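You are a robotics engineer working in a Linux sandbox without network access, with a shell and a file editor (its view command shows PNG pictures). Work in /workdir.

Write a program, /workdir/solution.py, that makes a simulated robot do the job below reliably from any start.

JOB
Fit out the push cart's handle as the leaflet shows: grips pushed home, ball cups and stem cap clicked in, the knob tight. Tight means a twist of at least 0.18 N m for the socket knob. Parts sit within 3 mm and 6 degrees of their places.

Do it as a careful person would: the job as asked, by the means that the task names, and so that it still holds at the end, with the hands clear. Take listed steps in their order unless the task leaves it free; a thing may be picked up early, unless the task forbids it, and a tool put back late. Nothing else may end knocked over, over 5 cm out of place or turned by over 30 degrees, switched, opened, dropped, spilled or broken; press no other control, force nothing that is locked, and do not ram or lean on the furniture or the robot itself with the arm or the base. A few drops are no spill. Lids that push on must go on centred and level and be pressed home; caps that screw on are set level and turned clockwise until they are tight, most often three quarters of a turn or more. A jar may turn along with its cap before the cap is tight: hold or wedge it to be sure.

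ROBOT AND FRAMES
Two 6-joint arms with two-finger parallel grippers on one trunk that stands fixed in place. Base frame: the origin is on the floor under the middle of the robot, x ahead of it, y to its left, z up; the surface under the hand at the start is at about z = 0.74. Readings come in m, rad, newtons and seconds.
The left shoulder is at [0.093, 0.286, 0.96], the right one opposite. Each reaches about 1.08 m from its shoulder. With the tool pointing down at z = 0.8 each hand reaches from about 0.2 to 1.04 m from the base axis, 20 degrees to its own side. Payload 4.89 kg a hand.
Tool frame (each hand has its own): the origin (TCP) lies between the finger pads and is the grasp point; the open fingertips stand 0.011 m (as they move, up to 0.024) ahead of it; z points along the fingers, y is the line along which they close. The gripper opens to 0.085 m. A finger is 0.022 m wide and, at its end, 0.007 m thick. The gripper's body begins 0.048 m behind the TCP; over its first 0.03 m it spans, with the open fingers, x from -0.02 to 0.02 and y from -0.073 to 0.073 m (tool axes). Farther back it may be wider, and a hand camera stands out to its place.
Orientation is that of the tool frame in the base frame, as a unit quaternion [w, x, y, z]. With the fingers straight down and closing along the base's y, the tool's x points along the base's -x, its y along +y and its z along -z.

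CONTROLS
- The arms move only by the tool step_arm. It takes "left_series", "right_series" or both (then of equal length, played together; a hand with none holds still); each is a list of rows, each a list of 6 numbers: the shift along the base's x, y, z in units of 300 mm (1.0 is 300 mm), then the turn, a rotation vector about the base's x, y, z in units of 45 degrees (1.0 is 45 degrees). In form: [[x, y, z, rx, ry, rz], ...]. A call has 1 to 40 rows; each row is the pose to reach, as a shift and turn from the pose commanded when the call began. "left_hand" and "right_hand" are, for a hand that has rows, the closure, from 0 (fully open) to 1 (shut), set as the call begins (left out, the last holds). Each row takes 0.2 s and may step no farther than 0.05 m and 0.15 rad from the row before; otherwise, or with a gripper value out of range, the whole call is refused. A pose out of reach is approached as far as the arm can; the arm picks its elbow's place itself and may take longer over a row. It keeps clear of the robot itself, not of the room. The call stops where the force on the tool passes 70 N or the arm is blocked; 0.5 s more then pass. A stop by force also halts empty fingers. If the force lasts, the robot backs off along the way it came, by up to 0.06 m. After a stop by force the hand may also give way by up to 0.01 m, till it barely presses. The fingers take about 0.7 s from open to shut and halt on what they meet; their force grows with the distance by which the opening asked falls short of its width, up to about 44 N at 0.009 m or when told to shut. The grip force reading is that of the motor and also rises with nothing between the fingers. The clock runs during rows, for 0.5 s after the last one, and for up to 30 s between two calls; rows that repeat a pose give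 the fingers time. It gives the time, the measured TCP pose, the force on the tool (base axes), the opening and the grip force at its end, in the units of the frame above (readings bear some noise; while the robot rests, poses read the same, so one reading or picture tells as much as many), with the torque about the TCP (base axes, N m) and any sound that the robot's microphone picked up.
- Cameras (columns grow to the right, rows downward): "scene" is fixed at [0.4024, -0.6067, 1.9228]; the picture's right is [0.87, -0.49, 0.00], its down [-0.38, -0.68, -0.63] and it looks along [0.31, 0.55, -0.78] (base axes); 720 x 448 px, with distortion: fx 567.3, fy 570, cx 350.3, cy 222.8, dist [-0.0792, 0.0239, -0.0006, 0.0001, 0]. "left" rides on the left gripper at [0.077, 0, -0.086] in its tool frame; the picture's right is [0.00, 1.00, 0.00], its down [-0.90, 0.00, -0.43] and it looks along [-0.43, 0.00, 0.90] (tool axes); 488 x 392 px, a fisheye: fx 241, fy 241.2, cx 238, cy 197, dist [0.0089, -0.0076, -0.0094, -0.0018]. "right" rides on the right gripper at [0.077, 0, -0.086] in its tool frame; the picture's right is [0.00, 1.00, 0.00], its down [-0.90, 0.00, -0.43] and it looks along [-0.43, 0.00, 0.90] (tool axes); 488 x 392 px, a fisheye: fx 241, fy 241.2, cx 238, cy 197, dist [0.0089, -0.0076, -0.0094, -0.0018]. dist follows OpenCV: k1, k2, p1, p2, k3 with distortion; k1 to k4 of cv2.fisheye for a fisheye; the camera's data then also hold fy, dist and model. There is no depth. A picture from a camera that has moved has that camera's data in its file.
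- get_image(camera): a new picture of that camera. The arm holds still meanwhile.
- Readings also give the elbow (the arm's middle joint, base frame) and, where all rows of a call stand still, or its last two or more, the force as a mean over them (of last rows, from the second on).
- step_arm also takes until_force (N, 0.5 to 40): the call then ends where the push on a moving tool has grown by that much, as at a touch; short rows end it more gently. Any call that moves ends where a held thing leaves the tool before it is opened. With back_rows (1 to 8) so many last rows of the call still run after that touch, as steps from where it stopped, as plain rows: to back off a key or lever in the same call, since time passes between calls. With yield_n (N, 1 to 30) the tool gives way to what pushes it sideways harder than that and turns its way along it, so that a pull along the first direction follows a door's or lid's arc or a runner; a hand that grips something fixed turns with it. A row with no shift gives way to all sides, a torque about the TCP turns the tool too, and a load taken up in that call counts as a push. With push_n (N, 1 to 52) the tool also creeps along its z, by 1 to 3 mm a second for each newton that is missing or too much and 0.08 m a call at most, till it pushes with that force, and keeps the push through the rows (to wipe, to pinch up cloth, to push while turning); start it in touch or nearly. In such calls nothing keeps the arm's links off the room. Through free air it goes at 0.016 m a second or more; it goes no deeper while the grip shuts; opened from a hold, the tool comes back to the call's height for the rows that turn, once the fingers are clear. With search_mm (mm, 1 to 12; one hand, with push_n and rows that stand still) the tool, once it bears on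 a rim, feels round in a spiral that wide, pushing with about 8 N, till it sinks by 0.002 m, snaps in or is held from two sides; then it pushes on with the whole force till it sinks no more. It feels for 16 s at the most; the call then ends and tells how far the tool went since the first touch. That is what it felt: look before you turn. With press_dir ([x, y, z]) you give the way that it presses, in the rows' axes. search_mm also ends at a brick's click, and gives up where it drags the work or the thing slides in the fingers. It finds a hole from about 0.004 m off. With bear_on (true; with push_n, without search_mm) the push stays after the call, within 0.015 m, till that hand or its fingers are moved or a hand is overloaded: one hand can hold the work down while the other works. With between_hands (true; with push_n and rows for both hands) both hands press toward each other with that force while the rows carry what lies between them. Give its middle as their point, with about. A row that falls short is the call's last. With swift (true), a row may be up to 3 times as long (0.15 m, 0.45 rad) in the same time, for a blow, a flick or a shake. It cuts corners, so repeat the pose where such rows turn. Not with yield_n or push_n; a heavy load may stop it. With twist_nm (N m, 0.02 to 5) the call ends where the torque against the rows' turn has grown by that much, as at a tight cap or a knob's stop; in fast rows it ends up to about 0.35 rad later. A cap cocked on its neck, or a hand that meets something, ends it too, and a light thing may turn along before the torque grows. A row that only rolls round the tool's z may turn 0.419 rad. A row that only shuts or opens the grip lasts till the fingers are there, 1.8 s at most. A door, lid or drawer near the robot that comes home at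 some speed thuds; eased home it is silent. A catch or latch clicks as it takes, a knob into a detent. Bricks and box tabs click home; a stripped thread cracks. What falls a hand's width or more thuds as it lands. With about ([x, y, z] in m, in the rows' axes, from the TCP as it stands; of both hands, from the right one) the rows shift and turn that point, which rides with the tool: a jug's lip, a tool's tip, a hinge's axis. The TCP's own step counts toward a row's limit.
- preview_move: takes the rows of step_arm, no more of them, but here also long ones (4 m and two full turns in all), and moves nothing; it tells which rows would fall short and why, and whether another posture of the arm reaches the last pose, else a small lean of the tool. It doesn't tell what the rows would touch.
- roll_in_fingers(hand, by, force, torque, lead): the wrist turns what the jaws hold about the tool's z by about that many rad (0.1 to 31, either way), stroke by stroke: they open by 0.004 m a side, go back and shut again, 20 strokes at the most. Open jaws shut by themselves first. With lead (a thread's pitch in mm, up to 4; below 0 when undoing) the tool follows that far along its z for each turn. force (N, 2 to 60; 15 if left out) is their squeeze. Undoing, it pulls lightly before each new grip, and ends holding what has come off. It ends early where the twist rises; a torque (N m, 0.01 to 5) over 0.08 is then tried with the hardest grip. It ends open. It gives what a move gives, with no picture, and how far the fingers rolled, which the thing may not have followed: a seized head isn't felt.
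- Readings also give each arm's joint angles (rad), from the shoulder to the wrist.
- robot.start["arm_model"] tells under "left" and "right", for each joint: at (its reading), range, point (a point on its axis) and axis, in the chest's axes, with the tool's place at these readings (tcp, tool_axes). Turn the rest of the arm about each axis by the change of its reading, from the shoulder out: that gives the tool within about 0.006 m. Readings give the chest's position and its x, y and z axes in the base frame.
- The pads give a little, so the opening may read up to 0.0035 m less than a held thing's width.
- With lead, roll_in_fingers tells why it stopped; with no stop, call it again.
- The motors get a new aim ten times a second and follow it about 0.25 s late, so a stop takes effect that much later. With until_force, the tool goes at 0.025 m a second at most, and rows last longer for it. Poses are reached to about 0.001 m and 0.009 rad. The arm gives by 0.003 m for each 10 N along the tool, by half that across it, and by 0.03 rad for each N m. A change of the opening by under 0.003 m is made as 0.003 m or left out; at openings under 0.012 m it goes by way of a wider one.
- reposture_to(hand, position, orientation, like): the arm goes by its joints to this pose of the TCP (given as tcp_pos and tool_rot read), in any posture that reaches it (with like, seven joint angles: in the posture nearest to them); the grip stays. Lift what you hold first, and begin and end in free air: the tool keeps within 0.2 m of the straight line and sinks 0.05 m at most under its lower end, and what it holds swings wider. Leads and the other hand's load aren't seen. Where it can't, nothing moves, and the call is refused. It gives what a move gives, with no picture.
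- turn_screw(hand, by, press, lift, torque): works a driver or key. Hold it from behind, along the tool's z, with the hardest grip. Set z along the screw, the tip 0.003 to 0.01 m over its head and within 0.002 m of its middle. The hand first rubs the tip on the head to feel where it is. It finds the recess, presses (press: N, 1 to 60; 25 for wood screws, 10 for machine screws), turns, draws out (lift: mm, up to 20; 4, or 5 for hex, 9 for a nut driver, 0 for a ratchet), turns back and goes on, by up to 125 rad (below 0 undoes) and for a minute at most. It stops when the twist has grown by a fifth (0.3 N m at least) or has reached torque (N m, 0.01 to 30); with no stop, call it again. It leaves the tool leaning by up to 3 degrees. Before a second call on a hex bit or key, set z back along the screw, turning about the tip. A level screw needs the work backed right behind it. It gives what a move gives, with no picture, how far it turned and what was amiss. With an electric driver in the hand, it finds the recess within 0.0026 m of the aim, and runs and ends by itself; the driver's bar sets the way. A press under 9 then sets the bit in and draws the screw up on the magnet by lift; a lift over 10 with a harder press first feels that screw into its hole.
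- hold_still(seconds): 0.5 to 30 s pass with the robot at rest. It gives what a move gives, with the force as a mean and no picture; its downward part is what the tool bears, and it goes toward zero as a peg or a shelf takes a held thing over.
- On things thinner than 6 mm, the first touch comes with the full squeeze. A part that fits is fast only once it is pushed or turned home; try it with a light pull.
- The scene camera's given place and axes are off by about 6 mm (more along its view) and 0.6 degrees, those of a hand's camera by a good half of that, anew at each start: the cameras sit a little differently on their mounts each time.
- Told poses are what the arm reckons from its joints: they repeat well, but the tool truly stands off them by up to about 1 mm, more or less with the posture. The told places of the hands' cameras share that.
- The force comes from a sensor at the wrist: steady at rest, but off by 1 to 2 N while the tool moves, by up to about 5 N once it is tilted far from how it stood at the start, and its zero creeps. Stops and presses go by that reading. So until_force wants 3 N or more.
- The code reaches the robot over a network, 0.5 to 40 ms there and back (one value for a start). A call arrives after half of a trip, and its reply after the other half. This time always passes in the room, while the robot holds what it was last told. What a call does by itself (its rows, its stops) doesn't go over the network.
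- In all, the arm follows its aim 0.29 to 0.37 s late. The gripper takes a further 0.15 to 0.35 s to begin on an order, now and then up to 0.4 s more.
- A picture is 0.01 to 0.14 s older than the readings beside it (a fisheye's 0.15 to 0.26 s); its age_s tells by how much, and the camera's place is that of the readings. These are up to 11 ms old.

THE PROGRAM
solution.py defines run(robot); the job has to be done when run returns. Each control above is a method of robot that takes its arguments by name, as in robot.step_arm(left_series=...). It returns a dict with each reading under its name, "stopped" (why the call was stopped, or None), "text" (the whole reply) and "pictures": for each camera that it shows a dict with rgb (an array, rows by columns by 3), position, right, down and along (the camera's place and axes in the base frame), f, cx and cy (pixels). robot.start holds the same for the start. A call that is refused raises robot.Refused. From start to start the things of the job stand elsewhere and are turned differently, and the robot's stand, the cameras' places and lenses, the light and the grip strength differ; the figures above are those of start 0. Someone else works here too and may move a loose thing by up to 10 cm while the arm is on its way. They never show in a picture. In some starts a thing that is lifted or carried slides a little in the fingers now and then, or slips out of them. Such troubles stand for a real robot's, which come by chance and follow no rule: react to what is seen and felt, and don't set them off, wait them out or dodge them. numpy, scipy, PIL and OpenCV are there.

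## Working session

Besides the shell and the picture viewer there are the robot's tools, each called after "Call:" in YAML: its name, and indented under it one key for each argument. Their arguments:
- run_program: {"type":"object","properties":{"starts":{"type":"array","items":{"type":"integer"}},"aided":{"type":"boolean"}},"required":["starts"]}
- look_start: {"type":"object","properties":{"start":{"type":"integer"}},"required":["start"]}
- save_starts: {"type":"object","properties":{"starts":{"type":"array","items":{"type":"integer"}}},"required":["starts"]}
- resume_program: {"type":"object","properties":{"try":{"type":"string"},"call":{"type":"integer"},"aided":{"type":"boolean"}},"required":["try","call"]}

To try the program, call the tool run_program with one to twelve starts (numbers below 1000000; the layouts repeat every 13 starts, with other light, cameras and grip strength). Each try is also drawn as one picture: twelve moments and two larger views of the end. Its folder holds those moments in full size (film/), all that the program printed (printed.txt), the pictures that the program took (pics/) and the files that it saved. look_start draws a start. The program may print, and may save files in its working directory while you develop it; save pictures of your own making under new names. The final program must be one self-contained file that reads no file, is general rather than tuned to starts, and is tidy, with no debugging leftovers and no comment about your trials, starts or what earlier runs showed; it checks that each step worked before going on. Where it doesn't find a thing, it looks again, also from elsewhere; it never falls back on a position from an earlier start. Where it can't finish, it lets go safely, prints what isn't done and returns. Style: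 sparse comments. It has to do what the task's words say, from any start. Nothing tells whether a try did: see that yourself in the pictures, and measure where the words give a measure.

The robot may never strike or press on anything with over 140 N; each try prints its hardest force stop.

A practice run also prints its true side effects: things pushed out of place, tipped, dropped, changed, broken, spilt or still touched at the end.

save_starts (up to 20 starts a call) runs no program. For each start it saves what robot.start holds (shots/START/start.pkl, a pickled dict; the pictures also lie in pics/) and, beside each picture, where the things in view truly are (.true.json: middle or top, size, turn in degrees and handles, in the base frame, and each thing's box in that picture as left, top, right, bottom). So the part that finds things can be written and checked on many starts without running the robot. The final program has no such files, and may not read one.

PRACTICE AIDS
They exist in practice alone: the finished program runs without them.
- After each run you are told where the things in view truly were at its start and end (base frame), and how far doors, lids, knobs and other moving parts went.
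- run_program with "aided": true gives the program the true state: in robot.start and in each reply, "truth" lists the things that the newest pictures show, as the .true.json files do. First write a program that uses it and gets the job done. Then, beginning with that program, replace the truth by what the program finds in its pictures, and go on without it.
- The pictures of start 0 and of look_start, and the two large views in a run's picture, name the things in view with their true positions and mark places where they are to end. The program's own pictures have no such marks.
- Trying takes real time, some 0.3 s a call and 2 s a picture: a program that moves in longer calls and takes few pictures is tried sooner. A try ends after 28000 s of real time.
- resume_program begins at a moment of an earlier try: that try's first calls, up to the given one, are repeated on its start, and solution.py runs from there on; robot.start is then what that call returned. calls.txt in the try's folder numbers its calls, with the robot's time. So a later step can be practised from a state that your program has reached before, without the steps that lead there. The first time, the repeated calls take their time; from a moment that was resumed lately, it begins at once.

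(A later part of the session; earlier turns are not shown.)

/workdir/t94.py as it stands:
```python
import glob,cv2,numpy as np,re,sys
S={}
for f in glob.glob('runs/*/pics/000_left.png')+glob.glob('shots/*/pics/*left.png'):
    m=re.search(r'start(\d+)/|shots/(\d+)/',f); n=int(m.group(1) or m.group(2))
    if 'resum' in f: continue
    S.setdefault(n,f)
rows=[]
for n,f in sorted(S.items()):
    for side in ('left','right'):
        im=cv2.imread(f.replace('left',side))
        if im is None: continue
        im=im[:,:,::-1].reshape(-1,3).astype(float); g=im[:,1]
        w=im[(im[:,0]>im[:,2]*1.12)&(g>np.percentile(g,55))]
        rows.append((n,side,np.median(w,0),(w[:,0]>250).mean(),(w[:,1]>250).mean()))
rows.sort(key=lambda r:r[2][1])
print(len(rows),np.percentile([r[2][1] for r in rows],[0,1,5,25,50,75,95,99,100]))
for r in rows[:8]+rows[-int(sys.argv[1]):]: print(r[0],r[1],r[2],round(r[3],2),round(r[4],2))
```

```bash
cd /workdir && sed -n 1,199p p4_finding.py
```

```text
# ---------------------------------------------------------------- finding things

AREA_LOW, AREA_HIGH = np.array([0.5, -0.5]), np.array([1.2, 0.75])


def evidence(views, colour, levels, cell, low, high, known=()):
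    """For each level, a plan of the share of the views that show that colour there."""
    total = 0
    for view in views:
        free = view.open_sight & ~view.cover(known, 2)
        layers = np.dstack([free, free * view.likeness(colour)])
        total += np.array([view.bench_map(layers, z, cell, low, high) for z in levels])
    return total[..., 1] / np.maximum(total[..., 0], 1)


def spot(views, shape, rest, period, known=(), low=AREA_LOW, high=AREA_HIGH, cell=2 * MM, most=6):
    """Rough poses of a thing, turned about the vertical from its pose at rest, the likeliest first."""
    heights = carry(rest, shape.points[shape.pieces[0]])[:, 2]
    levels = heights.min() + np.array([0.5, 0.9]) * np.ptp(heights)
    half = int(norm(carry(rest, shape.points)[:, :2], axis=1).max() / cell) + 7
    plans = evidence(views, shape.colour, levels, cell, low - half * cell, high + half * cell, known)
    grid = np.indices((2 * half + 1, 2 * half + 1)).reshape(2, -1).T * cell - half * cell
    cuts = [shape.distances(rest, np.c_[grid, np.full(len(grid), z)]).reshape(2 * half + 1, -1) for z in levels]
    masks = [(ramp(cut, cell / 2, -cell / 2), ramp(abs(cut - 7 * MM), 5 * MM, 3 * MM)) for cut in cuts]
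    kernels = [(inside / inside.sum() - around / around.sum()).astype(np.float32) for inside, around in masks]
    yaws = np.arange(0, period, min(3.0 / half, 12 * DEG)) if period else [0.0]
    spins = [cv2.getRotationMatrix2D((half, half), yaw / DEG, 1) for yaw in yaws]
    best, which = np.full(plans[0].shape, -1.0), np.zeros(plans[0].shape)
    for yaw, spin in zip(yaws, spins):
        score = sum(cv2.filter2D(plan, -1, cv2.warpAffine(kernel, spin, kernel.shape), borderType=cv2.BORDER_CONSTANT)
                    for plan, kernel in zip(plans, kernels)) / 2
        which[score > best], best = yaw, np.maximum(best, score)
    best, which = best[half:-half, half:-half], which[half:-half, half:-half]
    peaks = np.argwhere((best == maximum_filter(best, 11)) & (best > 0.2))
    peaks = sorted(peaks, key=lambda peak: -best[tuple(peak)])[:most]
    return [(frame([*(low + peak * cell), 0], yaw=which[tuple(peak)]) @ rest, best[tuple(peak)]) for peak in peaks]


def spot_standing(views, kind, known, low, high, most=6):
    rest = frame((BENCH + kind.rest * MM) * UP)
    return spot(views, kind.shape, rest, kind.period * DEG, known, low, high, most=most)


def turned_to_hook(views, pose, blockers, angles):
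    """The drink holder's pose, turned to where the views show its hook; and how clearly they do."""
    def merit(view, turned):
        line = Outline(view, HOOK, turned, blockers)
        free = norm((line.points(carry(turned, HOOK.points)) - turned[:3, 3])[:, :2], axis=1) > 40 * MM
        return line.scan(1).merit[free][:, abs(line.span) < 1.1].max(1).sum() / line.total if free.any() else 0.0

    poses = [pose @ frame(yaw=angle * DEG) for angle in angles]
    merits = [np.mean([merit(view, turned) for view in views]) for turned in poses]
    return poses[np.argmax(merits)], max(merits)


def refine(views, kind, pose, blockers, sweep=8):
    """Fits a loose part's pose to the nearest views that show it; also returns how well it fits, from 0 to 1."""
    views = sorted((view for view in views if view.filling(kind.shape, pose, blockers)[0] > 0.4),
                   key=lambda view: norm(view.camera()[:3, 3] - pose[:3, 3]))[:3]
    if kind in PEGS and pose[2, 2] > 0.9:
        blockers = [*blockers, (SUNK, frame([*pose[:2, 3], BENCH]))]
    if not views:
        return pose, 0.0
    standing = pose[2, 2] > 0.95
    turns = {"rz": 1.0} if kind.period or not standing else {}
    leans = {"rx": 2.0, "ry": 2.0} if kind is TEES and standing else {}
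    freedom = steps(pose[:3, :3] @ kind.shape.middle, x=1, y=1, **turns, z=0.15, **leans)
    reach = (sweep, sweep) + ((36 if kind is KNOBS else sweep),) * len(turns)
    pose, support = fit_pose(views, kind.shape, pose, freedom, reach, blockers)
    if kind is HOLDERS and standing:
        turned, merit = turned_to_hook(views, pose, blockers, range(0, 360, 4))
        if merit > 0.2:
            pose, support = fit_pose(views, kind.shape, turned, freedom, (1, 1, 3), blockers)
    coloured = np.median([view.filling(kind.shape, pose, blockers)[1] for view in views])
    return pose, support * max(coloured, ramp(support, 0.55, 0.95))


def find(views, kind, known, low, high, count=1):
    """The poses of up to count parts of a kind that stand between two corners and are none of the known things."""
    rough = spot_standing(views, kind, known, low, high, count + 5)
    fitted = [(*refine(views, kind, pose, known), score) for pose, score in rough]
    found = []
    for pose, quality, score in sorted(fitted, key=lambda entry: -entry[1] - entry[2]):
        if quality > 0.3 and quality + score > 0.8 and all(norm(pose[:3, 3] - other[:3, 3]) > 0.02 for other in found):
            found.append(pose)
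    return found[:count]


class Traces:
    """Where a view shows a colour in front of the bench or a known thing, as far as these have another colour."""

    def __init__(self, view, colour, known, bench):
        self.view, self.eye = view, view.camera()[:3, 3]
        coarse = view.pixels()[::2, ::2]
        rays, things = view.rays(coarse.reshape(-1, 2)), known + [bench]
        depths = np.array([shape.struck(pose, self.eye, rays) for shape, pose in things])
        alike = np.array([shape.colour in (colour, "mixed") or (colour, shape.colour) == ("dark", "grey")
                          for shape, _ in things])
        depth = np.where(alike[depths.argmin(0)] | np.isinf(depths.min(0)), 0, depths.min(0)).reshape(coarse.shape[:2])
        height, width = view.light.shape
        self.depth = np.kron(minimum_filter(depth, 3), np.ones((2, 2)))[:height, :width] * view.open_sight
        self.image = gaussian_filter(view.likeness(colour) * (self.depth > 0), 1)

    def at(self, points, pixels):
        """The colour's strength at points, and whether the view can tell."""
        told = norm(points - self.eye, axis=-1) < self.view.sample(self.depth, pixels, 0) + 2 * MM
        return self.view.sample(self.image, pixels) * told, told


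def gaps(points, known):
    """How far each point is from the bench or a known thing."""
    return np.min([points[:, 2] - BENCH] + [shape.distances(pose, points, 0.04) for shape, pose in known], 0)


def leads(views, kind, known, bench, low, high):
    """Places between two corners where a part may stand or lie, the likeliest first."""
    grid = np.stack(np.meshgrid(*map(np.arange, [*low, BENCH], [*high, DECK + 0.06], [3 * MM] * 3), indexing="ij"), -1)
    shown, told = sum(np.array(Traces(view, kind.shape.colour, known, bench).at(grid, view.project(grid)))
                      for view in views)
    solid = (shown / (told + 0.5)) ** 3
    gap = gaps(grid[solid > 0.01], known)
    solid[solid > 0.01] *= (gap > 0) & (gap < max(kind.width, 12) * MM)
    filled = gaussian_filter(solid, max(kind.width / 15, 1), mode="constant")
    peaks = (filled == maximum_filter(filled, 15)) & (filled > 0.015)
    rough = spot_standing(views, kind, known, low, high)
    standing = sorted((refine(views, kind, pose, known) for pose, _ in rough), key=lambda fit: -fit[1])
    return [carry(pose, kind.shape.middle) for pose, quality in standing[:2] if quality > 0.35] \
        + list(grid[peaks][np.argsort(-filled[peaks])][:4])


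def tumbled(views, kind, known, bench, place):
    """Rough poses, in any attitude, in which a part near a place covers just the pixels of its colour."""
    shape, random = kind.shape, np.random.default_rng(0)
    pieces = 1 if kind in (BRUSHES, PENCILS) else None
    inner = random.permutation(shape.skin(2 * MM, pieces))[:70]
    corners = shape.points[np.concatenate(shape.pieces[:pieces])]
    points = np.vstack([inner, corners[::len(corners) // 80 + 1]]) - inner.mean(0)
    traces = [Traces(view, shape.colour, known, bench) for view in views]
    compass = circle(1, 0, count=14)[:, :2]

    def match(trace, world):
        pixels = trace.view.project(world)
        ends = np.take_along_axis(pixels, (pixels @ compass.T).argmax(-2)[..., None], -2)
        shown, told = trace.at(world[..., :len(inner), :], pixels[..., :len(inner), :])
        around = sum(trace.view.sample(trace.image, ends + out * compass).mean(-1) for out in (2, 5))
        return (shown + 0.35 * ~told).mean(-1) - 0.3 * around

    lying = [(90, roll) for roll in range(0, 360, 90)] if kind.keyed else [(45, 0), (90, 0), (135, 0)]
    attitudes = [(yaw, *lean) for yaw in range(0, 360, 30) for lean in [(0, 0), (180, 0)] + lying]
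    axes = Rotation.from_euler("ZYZ", attitudes, degrees=True).as_matrix()
    count, places = len(axes), np.tile(place, (len(axes), 1))
    for step, spread in enumerate(np.geomspace(1.2, 0.04, 28)):
        jolts = random.normal(size=(count, 16, 6)) * np.repeat([8 * MM, 22 * DEG * (step > 2)], 3) * spread
        jolts[:, 0] = 0
        axes = turn(jolts[..., 3:].reshape(-1, 3)).reshape(count, -1, 3, 3) @ axes[:, None]
        places = places[:, None] + jolts[..., :3]
        world = places[:, :, None] + points @ axes.swapaxes(2, 3)
        sunk = np.maximum(BENCH - world[..., 2].min(-1), 0)
        scores = np.mean([match(trace, world) for trace in traces], 0) - 30 * sunk
        axes, places, scores = (column[np.arange(count), scores.argmax(1)] for column in (axes, places, scores))
    found, axis = [], 0 if kind is GRIPS else 2
    for k in np.argsort(-scores):
        if all(axes[k][:, axis] @ other[:3, axis] < 0.94 or kind.keyed and axes[k][:, 0] @ other[:3, 0] < 0.9
               for other in found):
            found.append(frame(places[k] - axes[k] @ inner.mean(0), axes[k]))
            log("  rough", places[k], round(tilt_of(found[-1])), round(scores[k], 2)) if len(found) < 7 else 0
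    return found[:1 if kind is BALLS else 6]


def lead_shown(views, pose, known):
    """How clearly a dark dot shows at a pencil's tip; a middling value where that is hidden."""
    tip, marks = carry(pose, np.outer(np.arange(80, 92), UP) * MM), []
    for view in views:
        if view.visible(tip, known).all():
            spots = view.project(tip)[:, None] + circle(1, 0, count=6)[:, :2]
            around = np.percentile(view.sample(view.light, spots[:, :, None] + circle(4.5, 0)[:, :2]), 15, axis=-1)
            marks.append((around - view.sample(view.light, spots)).max())
    return np.mean(marks) if marks else 0.12


def at_rest(views, kind, pose, known):
    """A fitted pose, lowered onto what bears the part; its symmetries are settled by the way it stands."""
    excess = tilt_of(pose) - {TEES: 86, PENCILS: 90, BRUSHES: 89}.get(kind, np.inf)
    if abs(excess) < 6:
        pose = pivoted(pose, excess * DEG * unit(np.cross(pose[:3, 2], UP)), kind.shape.middle)
    skin = carry(pose, kind.shape.skin(2 * MM))
    pose = shifted(pose, -min(max(gaps(skin, known).min(), 0), skin[:, 2].min() - BENCH) * UP)
    if kind is BALLS:
        return frame(pose[:3, 3])
    if kind is GRIPS:
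        side = unit(np.cross(UP, pose[:3, 0]))
        return frame(pose[:3, 3], np.c_[pose[:3, 0], side, np.cross(pose[:3, 0], side)])
    if kind is PENCILS:
        log("  lead", [round(lead_shown(views, way, known), 2) for way in (pose, pose @ frame(74 * MM * UP, DOWN))])
        return max(pose, pose @ frame(74 * MM * UP, DOWN), key=lambda way: lead_shown(views, way, known))
    return pose
```

```bash
cd /workdir && python3 - <<'E'
import cv2,numpy as np
fs=['019_left','022_left','061_left','006_left']
rows=[]
for f in fs:
    im=cv2.imread(f'runs/033_start112/pics/{f}.png')[::-1,::-1]
    rows.append(np.hstack([im,cv2.cvtColor(im[:,:,0],cv2.COLOR_GRAY2BGR),cv2.cvtColor(im[:,:,1],cv2.COLOR_GRAY2BGR)]))
cv2.imwrite('v/a.png',np.vstack(rows))
im=cv2.imread('runs/033_start112/pics/019_left.png')[::-1,::-1,::-1]
print(im[300,100:400:12].tolist()); print(im[230:310:5,278].tolist())
E
cat runs/033_start112/pics/019_left.json | head -c 900; grep -n "learn_cast" p*.py
```

```text
[[254, 255, 216], [255, 255, 213], [255, 255, 207], [255, 255, 203], [255, 255, 193], [255, 255, 181], [254, 213, 142], [253, 224, 175], [166, 123, 83], [217, 154, 103], [245, 172, 112], [213, 154, 105], [221, 182, 140], [195, 143, 96], [224, 159, 105], [248, 176, 117], [241, 171, 115], [226, 162, 113], [253, 184, 128], [247, 184, 125], [255, 222, 148], [255, 243, 161], [255, 250, 168], [255, 255, 177], [254, 219, 148]]
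[[255, 255, 185], [255, 255, 200], [255, 255, 184], [255, 255, 183], [255, 255, 175], [255, 236, 158], [255, 232, 160], [202, 144, 91], [151, 108, 69], [104, 73, 45], [102, 71, 45], [113, 78, 49], [187, 134, 87], [234, 167, 108], [247, 176, 117], [255, 187, 127]]
{"position": [0.8182, 0.42, 0.9754], "right": [-0.0014, 1.0, -0.0033], "down": [0.7013, 0.0032, 0.7129], "along": [0.7129, -0.0013, -0.7013], "f": 241.0, "cx": 238.0, "cy": 197.0, "fy": 241.2, "dist": [0.0089, -0.0076, -0.0094, -0.0018], "model": "fisheye", "age_s": 0.255}p3_vision.py:108:    def learn_cast(self):
p5_hands.py:62:            view.learn_cast()
```

View /workdir/v/a.png

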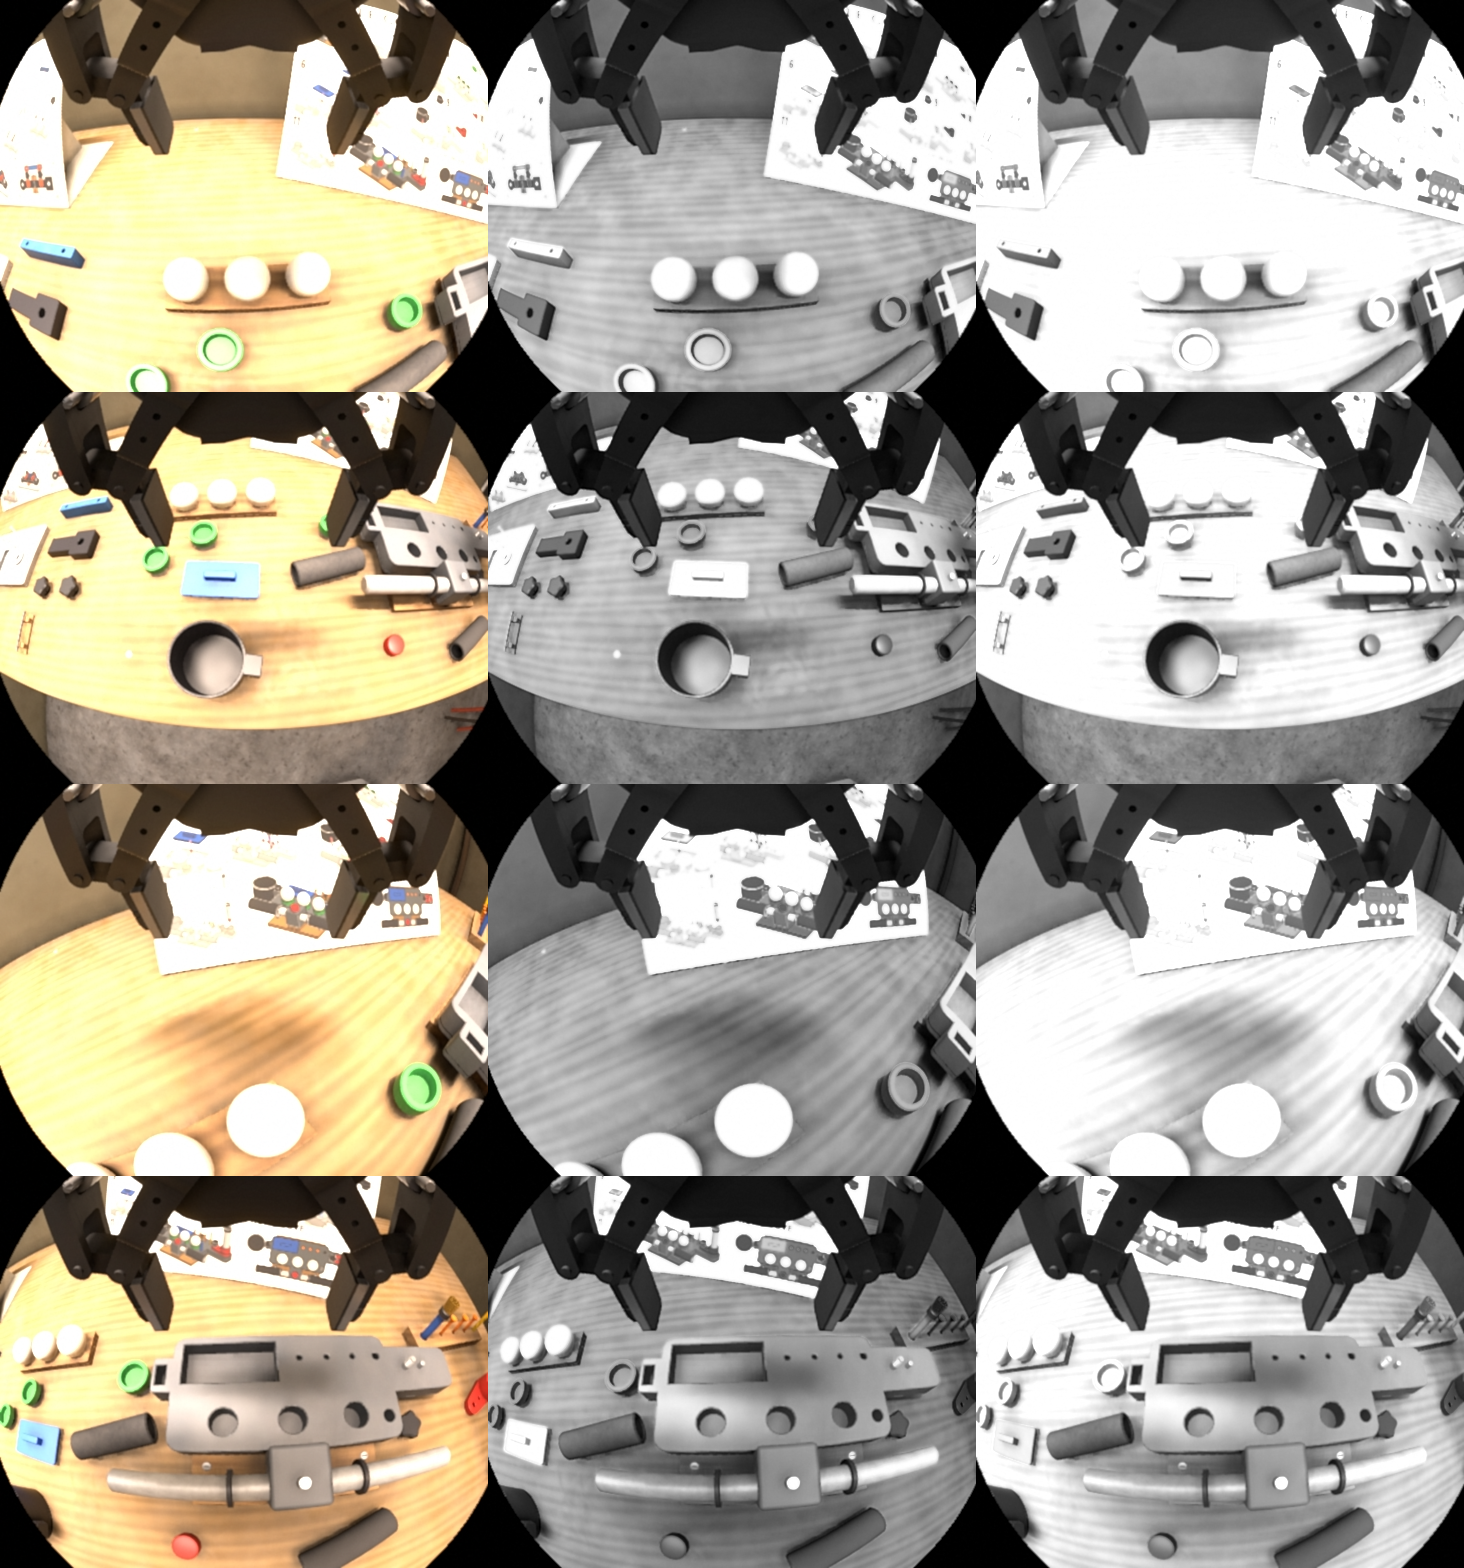

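Call:
save_starts:
  starts: [1000,1001,1002,1003,1004,1005,1006,1007,1008,1009,1010,1011,1012,1013,1014,1015,1016,1017,1018,1019]

```text
shots/1000: start.pkl, pics/000_scene.true.json, pics/000_right.true.json, pics/000_left.true.json
shots/1001: start.pkl, pics/000_scene.true.json, pics/000_right.true.json, pics/000_left.true.json
shots/1002: start.pkl, pics/000_scene.true.json, pics/000_right.true.json, pics/000_left.true.json
shots/1003: start.pkl, pics/000_scene.true.json, pics/000_right.true.json, pics/000_left.true.json
shots/1004: start.pkl, pics/000_scene.true.json, pics/000_right.true.json, pics/000_left.true.json
shots/1005: start.pkl, pics/000_scene.true.json, pics/000_right.true.json, pics/000_left.true.json
shots/1006: start.pkl, pics/000_scene.true.json, pics/000_right.true.json, pics/000_left.true.json
shots/1007: start.pkl, pics/000_scene.true.json, pics/000_right.true.json, pics/000_left.true.json
shots/1008: start.pkl, pics/000_scene.true.json, pics/000_right.true.json, pics/000_left.true.json
shots/1009: start.pkl, pics/000_scene.true.json, pics/000_right.true.json, pics/000_left.true.json
shots/1010: start.pkl, pics/000_scene.true.json, pics/000_right.true.json, pics/000_left.true.json
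shots/1011: start.pkl, pics/000_scene.true.json, pics/000_right.true.json, pics/000_left.true.json
shots/1012: start.pkl, pics/000_scene.true.json, pics/000_right.true.json, pics/000_left.true.json
shots/1013: start.pkl, pics/000_scene.true.json, pics/000_right.true.json, pics/000_left.true.json
shots/1014: start.pkl, pics/000_scene.true.json, pics/000_right.true.json, pics/000_left.true.json
shots/1015: start.pkl, pics/000_scene.true.json, pics/000_right.true.json, pics/000_left.true.json
shots/1016: start.pkl, pics/000_scene.true.json, pics/000_right.true.json, pics/000_left.true.json
shots/1017: start.pkl, pics/000_scene.true.json, pics/000_right.true.json, pics/000_left.true.json
shots/1018: start.pkl, pics/000_scene.true.json, pics/000_right.true.json, pics/000_left.true.json
shots/1019: start.pkl, pics/000_scene.true.json, pics/000_right.true.json, pics/000_left.true.json
```

Call:
save_starts:
  starts: [1020,1021,1022,1023,1024,1025,1026,1027,1028,1029,1030,1031,1032,1033,1034,1035,1036,1037,1038,1039]

```text
shots/1020: start.pkl, pics/000_scene.true.json, pics/000_right.true.json, pics/000_left.true.json
shots/1021: start.pkl, pics/000_scene.true.json, pics/000_right.true.json, pics/000_left.true.json
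shots/1022: start.pkl, pics/000_scene.true.json, pics/000_right.true.json, pics/000_left.true.json
shots/1023: start.pkl, pics/000_scene.true.json, pics/000_right.true.json, pics/000_left.true.json
shots/1024: start.pkl, pics/000_scene.true.json, pics/000_right.true.json, pics/000_left.true.json
shots/1025: start.pkl, pics/000_scene.true.json, pics/000_right.true.json, pics/000_left.true.json
shots/1026: start.pkl, pics/000_scene.true.json, pics/000_right.true.json, pics/000_left.true.json
shots/1027: start.pkl, pics/000_scene.true.json, pics/000_right.true.json, pics/000_left.true.json
shots/1028: start.pkl, pics/000_scene.true.json, pics/000_right.true.json, pics/000_left.true.json
shots/1029: start.pkl, pics/000_scene.true.json, pics/000_right.true.json, pics/000_left.true.json
shots/1030: start.pkl, pics/000_scene.true.json, pics/000_right.true.json, pics/000_left.true.json
shots/1031: start.pkl, pics/000_scene.true.json, pics/000_right.true.json, pics/000_left.true.json
shots/1032: start.pkl, pics/000_scene.true.json, pics/000_right.true.json, pics/000_left.true.json
shots/1033: start.pkl, pics/000_scene.true.json, pics/000_right.true.json, pics/000_left.true.json
shots/1034: start.pkl, pics/000_scene.true.json, pics/000_right.true.json, pics/000_left.true.json
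shots/1035: start.pkl, pics/000_scene.true.json, pics/000_right.true.json, pics/000_left.true.json
shots/1036: start.pkl, pics/000_scene.true.json, pics/000_right.true.json, pics/000_left.true.json
shots/1037: start.pkl, pics/000_scene.true.json, pics/000_right.true.json, pics/000_left.true.json
shots/1038: start.pkl, pics/000_scene.true.json, pics/000_right.true.json, pics/000_left.true.json
shots/1039: start.pkl, pics/000_scene.true.json, pics/000_right.true.json, pics/000_left.true.json
```

Call:
save_starts:
  starts: [1040,1041,1042,1043,1044,1045,1046,1047,1048,1049,1050,1051,1052,1053,1054,1055,1056,1057,1058,1059]

```text
shots/1040: start.pkl, pics/000_scene.true.json, pics/000_right.true.json, pics/000_left.true.json
shots/1041: start.pkl, pics/000_scene.true.json, pics/000_right.true.json, pics/000_left.true.json
shots/1042: start.pkl, pics/000_scene.true.json, pics/000_right.true.json, pics/000_left.true.json
shots/1043: start.pkl, pics/000_scene.true.json, pics/000_right.true.json, pics/000_left.true.json
shots/1044: start.pkl, pics/000_scene.true.json, pics/000_right.true.json, pics/000_left.true.json
shots/1045: start.pkl, pics/000_scene.true.json, pics/000_right.true.json, pics/000_left.true.json
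shots/1046: start.pkl, pics/000_scene.true.json, pics/000_right.true.json, pics/000_left.true.json
shots/1047: start.pkl, pics/000_scene.true.json, pics/000_right.true.json, pics/000_left.true.json
shots/1048: start.pkl, pics/000_scene.true.json, pics/000_right.true.json, pics/000_left.true.json
shots/1049: start.pkl, pics/000_scene.true.json, pics/000_right.true.json, pics/000_left.true.json
shots/1050: start.pkl, pics/000_scene.true.json, pics/000_right.true.json, pics/000_left.true.json
shots/1051: start.pkl, pics/000_scene.true.json, pics/000_right.true.json, pics/000_left.true.json
shots/1052: start.pkl, pics/000_scene.true.json, pics/000_right.true.json, pics/000_left.true.json
shots/1053: start.pkl, pics/000_scene.true.json, pics/000_right.true.json, pics/000_left.true.json
shots/1054: start.pkl, pics/000_scene.true.json, pics/000_right.true.json, pics/000_left.true.json
shots/1055: start.pkl, pics/000_scene.true.json, pics/000_right.true.json, pics/000_left.true.json
shots/1056: start.pkl, pics/000_scene.true.json, pics/000_right.true.json, pics/000_left.true.json
shots/1057: start.pkl, pics/000_scene.true.json, pics/000_right.true.json, pics/000_left.true.json
shots/1058: start.pkl, pics/000_scene.true.json, pics/000_right.true.json, pics/000_left.true.json
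shots/1059: start.pkl, pics/000_scene.true.json, pics/000_right.true.json, pics/000_left.true.json
```

Call:
save_starts:
  starts: [1060,1061,1062,1063,1064,1065,1066,1067,1068,1069,1070,1071,1072,1073,1074,1075,1076,1077,1078,1079]

```text
shots/1060: start.pkl, pics/000_scene.true.json, pics/000_right.true.json, pics/000_left.true.json
shots/1061: start.pkl, pics/000_scene.true.json, pics/000_right.true.json, pics/000_left.true.json
shots/1062: start.pkl, pics/000_scene.true.json, pics/000_right.true.json, pics/000_left.true.json
shots/1063: start.pkl, pics/000_scene.true.json, pics/000_right.true.json, pics/000_left.true.json
shots/1064: start.pkl, pics/000_scene.true.json, pics/000_right.true.json, pics/000_left.true.json
shots/1065: start.pkl, pics/000_scene.true.json, pics/000_right.true.json, pics/000_left.true.json
shots/1066: start.pkl, pics/000_scene.true.json, pics/000_right.true.json, pics/000_left.true.json
shots/1067: start.pkl, pics/000_scene.true.json, pics/000_right.true.json, pics/000_left.true.json
shots/1068: start.pkl, pics/000_scene.true.json, pics/000_right.true.json, pics/000_left.true.json
shots/1069: start.pkl, pics/000_scene.true.json, pics/000_right.true.json, pics/000_left.true.json
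shots/1070: start.pkl, pics/000_scene.true.json, pics/000_right.true.json, pics/000_left.true.json
shots/1071: start.pkl, pics/000_scene.true.json, pics/000_right.true.json, pics/000_left.true.json
shots/1072: start.pkl, pics/000_scene.true.json, pics/000_right.true.json, pics/000_left.true.json
shots/1073: start.pkl, pics/000_scene.true.json, pics/000_right.true.json, pics/000_left.true.json
shots/1074: start.pkl, pics/000_scene.true.json, pics/000_right.true.json, pics/000_left.true.json
shots/1075: start.pkl, pics/000_scene.true.json, pics/000_right.true.json, pics/000_left.true.json
shots/1076: start.pkl, pics/000_scene.true.json, pics/000_right.true.json, pics/000_left.true.json
shots/1077: start.pkl, pics/000_scene.true.json, pics/000_right.true.json, pics/000_left.true.json
shots/1078: start.pkl, pics/000_scene.true.json, pics/000_right.true.json, pics/000_left.true.json
shots/1079: start.pkl, pics/000_scene.true.json, pics/000_right.true.json, pics/000_left.true.json
```

Call:
save_starts:
  starts: [1080,1081,1082,1083,1084,1085,1086,1087,1088,1089,1090,1091,1092,1093,1094,1095,1096,1097,1098,1099]

```text
shots/1080: start.pkl, pics/000_scene.true.json, pics/000_right.true.json, pics/000_left.true.json
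shots/1081: start.pkl, pics/000_scene.true.json, pics/000_right.true.json, pics/000_left.true.json
shots/1082: start.pkl, pics/000_scene.true.json, pics/000_right.true.json, pics/000_left.true.json
shots/1083: start.pkl, pics/000_scene.true.json, pics/000_right.true.json, pics/000_left.true.json
shots/1084: start.pkl, pics/000_scene.true.json, pics/000_right.true.json, pics/000_left.true.json
shots/1085: start.pkl, pics/000_scene.true.json, pics/000_right.true.json, pics/000_left.true.json
shots/1086: start.pkl, pics/000_scene.true.json, pics/000_right.true.json, pics/000_left.true.json
shots/1087: start.pkl, pics/000_scene.true.json, pics/000_right.true.json, pics/000_left.true.json
shots/1088: start.pkl, pics/000_scene.true.json, pics/000_right.true.json, pics/000_left.true.json
shots/1089: start.pkl, pics/000_scene.true.json, pics/000_right.true.json, pics/000_left.true.json
shots/1090: start.pkl, pics/000_scene.true.json, pics/000_right.true.json, pics/000_left.true.json
shots/1091: start.pkl, pics/000_scene.true.json, pics/000_right.true.json, pics/000_left.true.json
shots/1092: start.pkl, pics/000_scene.true.json, pics/000_right.true.json, pics/000_left.true.json
shots/1093: start.pkl, pics/000_scene.true.json, pics/000_right.true.json, pics/000_left.true.json
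shots/1094: start.pkl, pics/000_scene.true.json, pics/000_right.true.json, pics/000_left.true.json
shots/1095: start.pkl, pics/000_scene.true.json, pics/000_right.true.json, pics/000_left.true.json
shots/1096: start.pkl, pics/000_scene.true.json, pics/000_right.true.json, pics/000_left.true.json
shots/1097: start.pkl, pics/000_scene.true.json, pics/000_right.true.json, pics/000_left.true.json
shots/1098: start.pkl, pics/000_scene.true.json, pics/000_right.true.json, pics/000_left.true.json
shots/1099: start.pkl, pics/000_scene.true.json, pics/000_right.true.json, pics/000_left.true.json
```

Call:
save_starts:
  starts: [1100,1101,1102,1103,1104,1105,1106,1107,1108,1109,1110,1111,1112,1113,1114,1115,1116,1117,1118,1119]

```text
shots/1100: start.pkl, pics/000_scene.true.json, pics/000_right.true.json, pics/000_left.true.json
shots/1101: start.pkl, pics/000_scene.true.json, pics/000_right.true.json, pics/000_left.true.json
shots/1102: start.pkl, pics/000_scene.true.json, pics/000_right.true.json, pics/000_left.true.json
shots/1103: start.pkl, pics/000_scene.true.json, pics/000_right.true.json, pics/000_left.true.json
shots/1104: start.pkl, pics/000_scene.true.json, pics/000_right.true.json, pics/000_left.true.json
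shots/1105: start.pkl, pics/000_scene.true.json, pics/000_right.true.json, pics/000_left.true.json
shots/1106: start.pkl, pics/000_scene.true.json, pics/000_right.true.json, pics/000_left.true.json
shots/1107: start.pkl, pics/000_scene.true.json, pics/000_right.true.json, pics/000_left.true.json
shots/1108: start.pkl, pics/000_scene.true.json, pics/000_right.true.json, pics/000_left.true.json
shots/1109: start.pkl, pics/000_scene.true.json, pics/000_right.true.json, pics/000_left.true.json
shots/1110: start.pkl, pics/000_scene.true.json, pics/000_right.true.json, pics/000_left.true.json
shots/1111: start.pkl, pics/000_scene.true.json, pics/000_right.true.json, pics/000_left.true.json
shots/1112: start.pkl, pics/000_scene.true.json, pics/000_right.true.json, pics/000_left.true.json
shots/1113: start.pkl, pics/000_scene.true.json, pics/000_right.true.json, pics/000_left.true.json
shots/1114: start.pkl, pics/000_scene.true.json, pics/000_right.true.json, pics/000_left.true.json
shots/1115: start.pkl, pics/000_scene.true.json, pics/000_right.true.json, pics/000_left.true.json
shots/1116: start.pkl, pics/000_scene.true.json, pics/000_right.true.json, pics/000_left.true.json
shots/1117: start.pkl, pics/000_scene.true.json, pics/000_right.true.json, pics/000_left.true.json
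shots/1118: start.pkl, pics/000_scene.true.json, pics/000_right.true.json, pics/000_left.true.json
shots/1119: start.pkl, pics/000_scene.true.json, pics/000_right.true.json, pics/000_left.true.json
```

Call:
save_starts:
  starts: [1120,1121,1122,1123,1124,1125,1126,1127,1128,1129,1130,1131,1132,1133,1134,1135,1136,1137,1138,1139]

```text
shots/1120: start.pkl, pics/000_scene.true.json, pics/000_right.true.json, pics/000_left.true.json
shots/1121: start.pkl, pics/000_scene.true.json, pics/000_right.true.json, pics/000_left.true.json
shots/1122: start.pkl, pics/000_scene.true.json, pics/000_right.true.json, pics/000_left.true.json
shots/1123: start.pkl, pics/000_scene.true.json, pics/000_right.true.json, pics/000_left.true.json
shots/1124: start.pkl, pics/000_scene.true.json, pics/000_right.true.json, pics/000_left.true.json
shots/1125: start.pkl, pics/000_scene.true.json, pics/000_right.true.json, pics/000_left.true.json
shots/1126: start.pkl, pics/000_scene.true.json, pics/000_right.true.json, pics/000_left.true.json
shots/1127: start.pkl, pics/000_scene.true.json, pics/000_right.true.json, pics/000_left.true.json
shots/1128: start.pkl, pics/000_scene.true.json, pics/000_right.true.json, pics/000_left.true.json
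shots/1129: start.pkl, pics/000_scene.true.json, pics/000_right.true.json, pics/000_left.true.json
shots/1130: start.pkl, pics/000_scene.true.json, pics/000_right.true.json, pics/000_left.true.json
shots/1131: start.pkl, pics/000_scene.true.json, pics/000_right.true.json, pics/000_left.true.json
shots/1132: start.pkl, pics/000_scene.true.json, pics/000_right.true.json, pics/000_left.true.json
shots/1133: start.pkl, pics/000_scene.true.json, pics/000_right.true.json, pics/000_left.true.json
shots/1134: start.pkl, pics/000_scene.true.json, pics/000_right.true.json, pics/000_left.true.json
shots/1135: start.pkl, pics/000_scene.true.json, pics/000_right.true.json, pics/000_left.true.json
shots/1136: start.pkl, pics/000_scene.true.json, pics/000_right.true.json, pics/000_left.true.json
shots/1137: start.pkl, pics/000_scene.true.json, pics/000_right.true.json, pics/000_left.true.json
shots/1138: start.pkl, pics/000_scene.true.json, pics/000_right.true.json, pics/000_left.true.json
shots/1139: start.pkl, pics/000_scene.true.json, pics/000_right.true.json, pics/000_left.true.json
```

```bash
cd /workdir; python3 t94.py 14; sed -n 50,68p p5_hands.py; grep -n "\.light\|\.tint\|likeness" p*.py | cut -c1-170; sed -n 268,354p p4_finding.py
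```

```text
512 [ 61.    74.22  92.   123.   141.   160.25 184.45 199.67 254.  ]
1029 right [69. 61. 53.] 0.0 0.0
41 right [76. 67. 58.] 0.0 0.0
106 right [74. 68. 57.] 0.0 0.0
1010 right [76. 68. 60.] 0.0 0.0
1006 right [80. 72. 58.] 0.04 0.0
1100 right [83. 74. 60.] 0.0 0.0
1025 right [87. 76. 65.] 0.0 0.0
99 right [88. 77. 64.] 0.0 0.0
1093 left [228. 191. 136.] 0.12 0.0
1020 left [211. 192. 150.] 0.0 0.0
1060 left [231. 192. 133.] 0.22 0.0
6 left [230. 193. 140.] 0.05 0.0
107 left [238. 193. 140.] 0.4 0.0
1026 left [227. 197. 148.] 0.06 0.0
1047 right [238. 197. 141.] 0.36 0.1
1129 right [243. 197. 142.] 0.39 0.08
87 left [243. 200. 149.] 0.44 0.0
1075 left [244. 201. 151.] 0.39 0.0
1047 left [251. 211. 156.] 0.52 0.01
7 left [248. 214. 163.] 0.47 0.21
1132 left [251. 220. 169.] 0.53 0.02
112 left [255. 254. 179.] 0.83 0.55
    def tool(self):
        return nudged(self.told, self.bias)

    @property
    def width(self):
        return float(self.reading("gripper_width"))

    def look(self):
        reply = self.rig.call("get_image", camera=self.side)
        view = View(reply["pictures"][self.side], self.eye, self.width)
        self.bias = between(self.told, view.tool)
        if self.eye.cast is None:
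            view.learn_cast()
        return view

    def posture(self, pose):
        wrist = pose[:3, 3] - 0.242 * pose[:3, 2] - self.base
        bearing = np.arctan2(wrist[1], wrist[0]) + self.sign * np.arcsin(0.134 / max(norm(wrist[:2]), 0.134))
        side = heading(bearing + np.pi / 2)
p1_geometry.py:131:        self.colour, self.tinted = colour, tinted
p1_geometry.py:171:        for piece in self.pieces[:self.tinted]:
p3_vision.py:42:        self.light = level[..., 1].copy()
p3_vision.py:43:        self.tint = level[..., [0, 2]] - level[..., 1:2]
p3_vision.py:61:        return np.dstack(np.meshgrid(*map(np.arange, self.light.shape[::-1])))
p3_vision.py:73:        height, width = self.light.shape
p3_vision.py:79:        mask = np.zeros(self.light.shape, np.uint8)
p3_vision.py:105:        like = self.sample(self.likeness(shape.colour), self.project(points))
p3_vision.py:109:        seen = self.open_sight & (self.light > np.percentile(self.light, 50))
p3_vision.py:110:        tint = self.tint[seen]
p3_vision.py:114:    def likeness(self, colour):
p3_vision.py:121:        red, blue = np.moveaxis(self.tint - self.eye.cast, -1, 0)
p3_vision.py:136:            * ramp(self.light, 2.8, 3.3)
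p3_vision.py:139:        brighter = self.light - np.median(self.light[wood > 0.5]) if (wood > 0.5).any() else 0
p3_vision.py:214:            like = self.view.sample(self.view.likeness(self.shape.colour), line)
p4_finding.py:12:        layers = np.dstack([free, free * view.likeness(colour)])
p4_finding.py:101:        height, width = view.light.shape
p4_finding.py:103:        self.image = gaussian_filter(view.likeness(colour) * (self.depth > 0), 1)
p4_finding.py:177:            around = np.percentile(view.sample(view.light, spots[:, :, None] + circle(4.5, 0)[:, :2]), 15, axis=-1)
p4_finding.py:178:            marks.append((around - view.sample(view.light, spots)).max())
p4_finding.py:253:    layers = (*np.moveaxis(view.tint - view.eye.cast, -1, 0), view.light)
        freedom = steps(start[:3, :3] @ kind.hold * MM, **sizes)
        return fit_pose([view], kind.shape, start, freedom, (4, 3), blockers, held=True)

    held, support = fitted(held)
    pose = view.tool @ held
    foot = foot_shown(view, kind, pose)
    if norm(foot - pose[:3, 3]) < (0.5 if felt else 2.1) * MM and support > 0.65:
        return held, support
    if not felt:
        return held, 0.0
    sight = foot - view.camera()[:3, 3]
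    fits = []
    for height, lean in itertools.product((0, -2, 2), range(-14, 15, 2)):
        shift = foot + sight * (pose[2, 3] + height * MM - foot[2]) / sight[2] - pose[:3, 3]
        doubt = abs(height) / 10 + abs(lean) / (90 if kind is TEES else 40)
        fits.append((*fitted(nudged(held, np.r_[shift @ view.tool[:3, :3], 0, lean * DEG, 0])), doubt))
    return max(fits, key=lambda fit: fit[1] - fit[2])[:2]


def rack_under(poses, margin, height):
    """The wooden block that a row of parts stands in."""
    first, last = max(itertools.combinations(poses, 2), key=lambda pair: norm(pair[0][:3, 3] - pair[1][:3, 3]))
    x, y = (last - first)[:2, 3] / MM
    return (Shape([slab(-margin, np.hypot(x, y) + margin, -margin, margin, 0, height)]),
            frame([*first[:2, 3], BENCH], yaw=np.arctan2(y, x)))


def spot_bench_corner(views):
    """Where the bench's near edge and its right end meet."""
    cell = 4 * MM
    wood = evidence(views, "wood", [BENCH], cell, AREA_LOW, AREA_HIGH)[0]
    rows, columns = wood.shape
    shares = (wood[:, columns // 6:-columns // 6].mean(1), wood[rows // 6:rows // 2].mean(0))
    return AREA_LOW + cell * np.array([np.argmax(share > 0.55) for share in shares])


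def spot_leaflet(views, known):
    """What to keep out of: the leaflet, which leans back and has a blank margin at its foot."""
    cell, low = 4 * MM, np.array([0.9, AREA_LOW[1]])
    paper = (evidence(views, "white", [BENCH], cell, low, AREA_HIGH, known)[0] > 0.7).astype(np.uint8)
    patches = cv2.findContours(paper, cv2.RETR_EXTERNAL, cv2.CHAIN_APPROX_SIMPLE)[0]
    feet = [(cv2.convexHull(patch)[:, 0, ::-1] * cell + low) / MM for patch in patches if cv2.contourArea(patch) > 150]
    feet = [np.c_[foot, np.zeros(len(foot))] for foot in feet]
    wedges = [Shape([np.vstack([foot + [z / 2, 0, z] for z in heights] + [foot + [300, 0, 0]])], [], colour)
              for foot in feet for heights, colour in (((0, 14), "white"), ((14, 300), "mixed"))]
    return [(wedge, frame(BENCH * UP)) for wedge in wedges]


def seat_camera(views, poses, console):
    """Adjusts the camera's seat, and returns the console's pose, so that views that were fitted singly agree."""
    eye = views[0].eye
    spread = np.r_[4 * MM, 4 * MM, 6 * MM, [0.4 * DEG] * 3, 0.05, 0.05, 0.7 * MM, 0.001, 0.001, 0.2]
    level = frame([*console[:2, 3], DECK], yaw=yaw_of(console))
    state = np.r_[eye.seat, np.zeros(6)] / spread
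    for window in (1.5, 2.0, 1.5, 1.2, 1.2):
        lines = [Outline(view, CONSOLE, pose, spacing=2).scan(2) for view, pose in zip(views, poses)]
        marks = [line.snap(np.zeros(len(line.pixels)), window) for line in lines]

        def misfit(x):
            world = carry(nudged(level, (x * spread)[6:]), CONSOLE.points)
            return np.concatenate([(line.offsets(world, line.view.camera((x * spread)[:6])) - target)
                                   * np.sqrt(weight) * np.where(line.outer, 0.4, 1.0)
                                   for line, (target, weight) in zip(lines, marks)] + [x])

        state = least_squares(misfit, state, loss="soft_l1", f_scale=0.4, max_nfev=15).x
        eye.seat = (state * spread)[:6]
        poses = [nudged(level, (state * spread)[6:])] * len(views)
    return poses[0]


def calibrate(views, console):
    """Finds a camera's seat from its views of the console; returns the console's pose, or None if they don't agree."""
    def single(view, depth):
        freedom = steps(x=1, y=1, rz=0.3, z=3, rx=0.4, ry=0.4)
        pose, _ = fit_pose([view], CONSOLE, shifted(console, depth * view.camera()[:3, 2]), freedom, (20, 20, 12))
        return fit_pose([view], CONSOLE, pose, freedom, (3, 3, 2, 1.5))

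    for depths in ((0,), (0, 8, -8, 16, -16), (0, 5, -5)):
        fits = [max((single(view, depth * MM) for depth in depths), key=lambda fit: fit[1]) for view in views]
        good = [(view, pose) for view, (pose, support) in zip(views, fits) if support > 0.6]
        if len(good) > 1:
            console = seat_camera(*zip(*good), console)
            supports = [fit_pose([view], CONSOLE, console, steps(x=0.1, y=0.1))[1] for view in views]
            log("  calibrate", np.round([f[1] for f in fits], 2), np.round(supports, 2))
            if len(good) > 2 and sorted(supports)[1] > 0.72:
                return console
    return None
```

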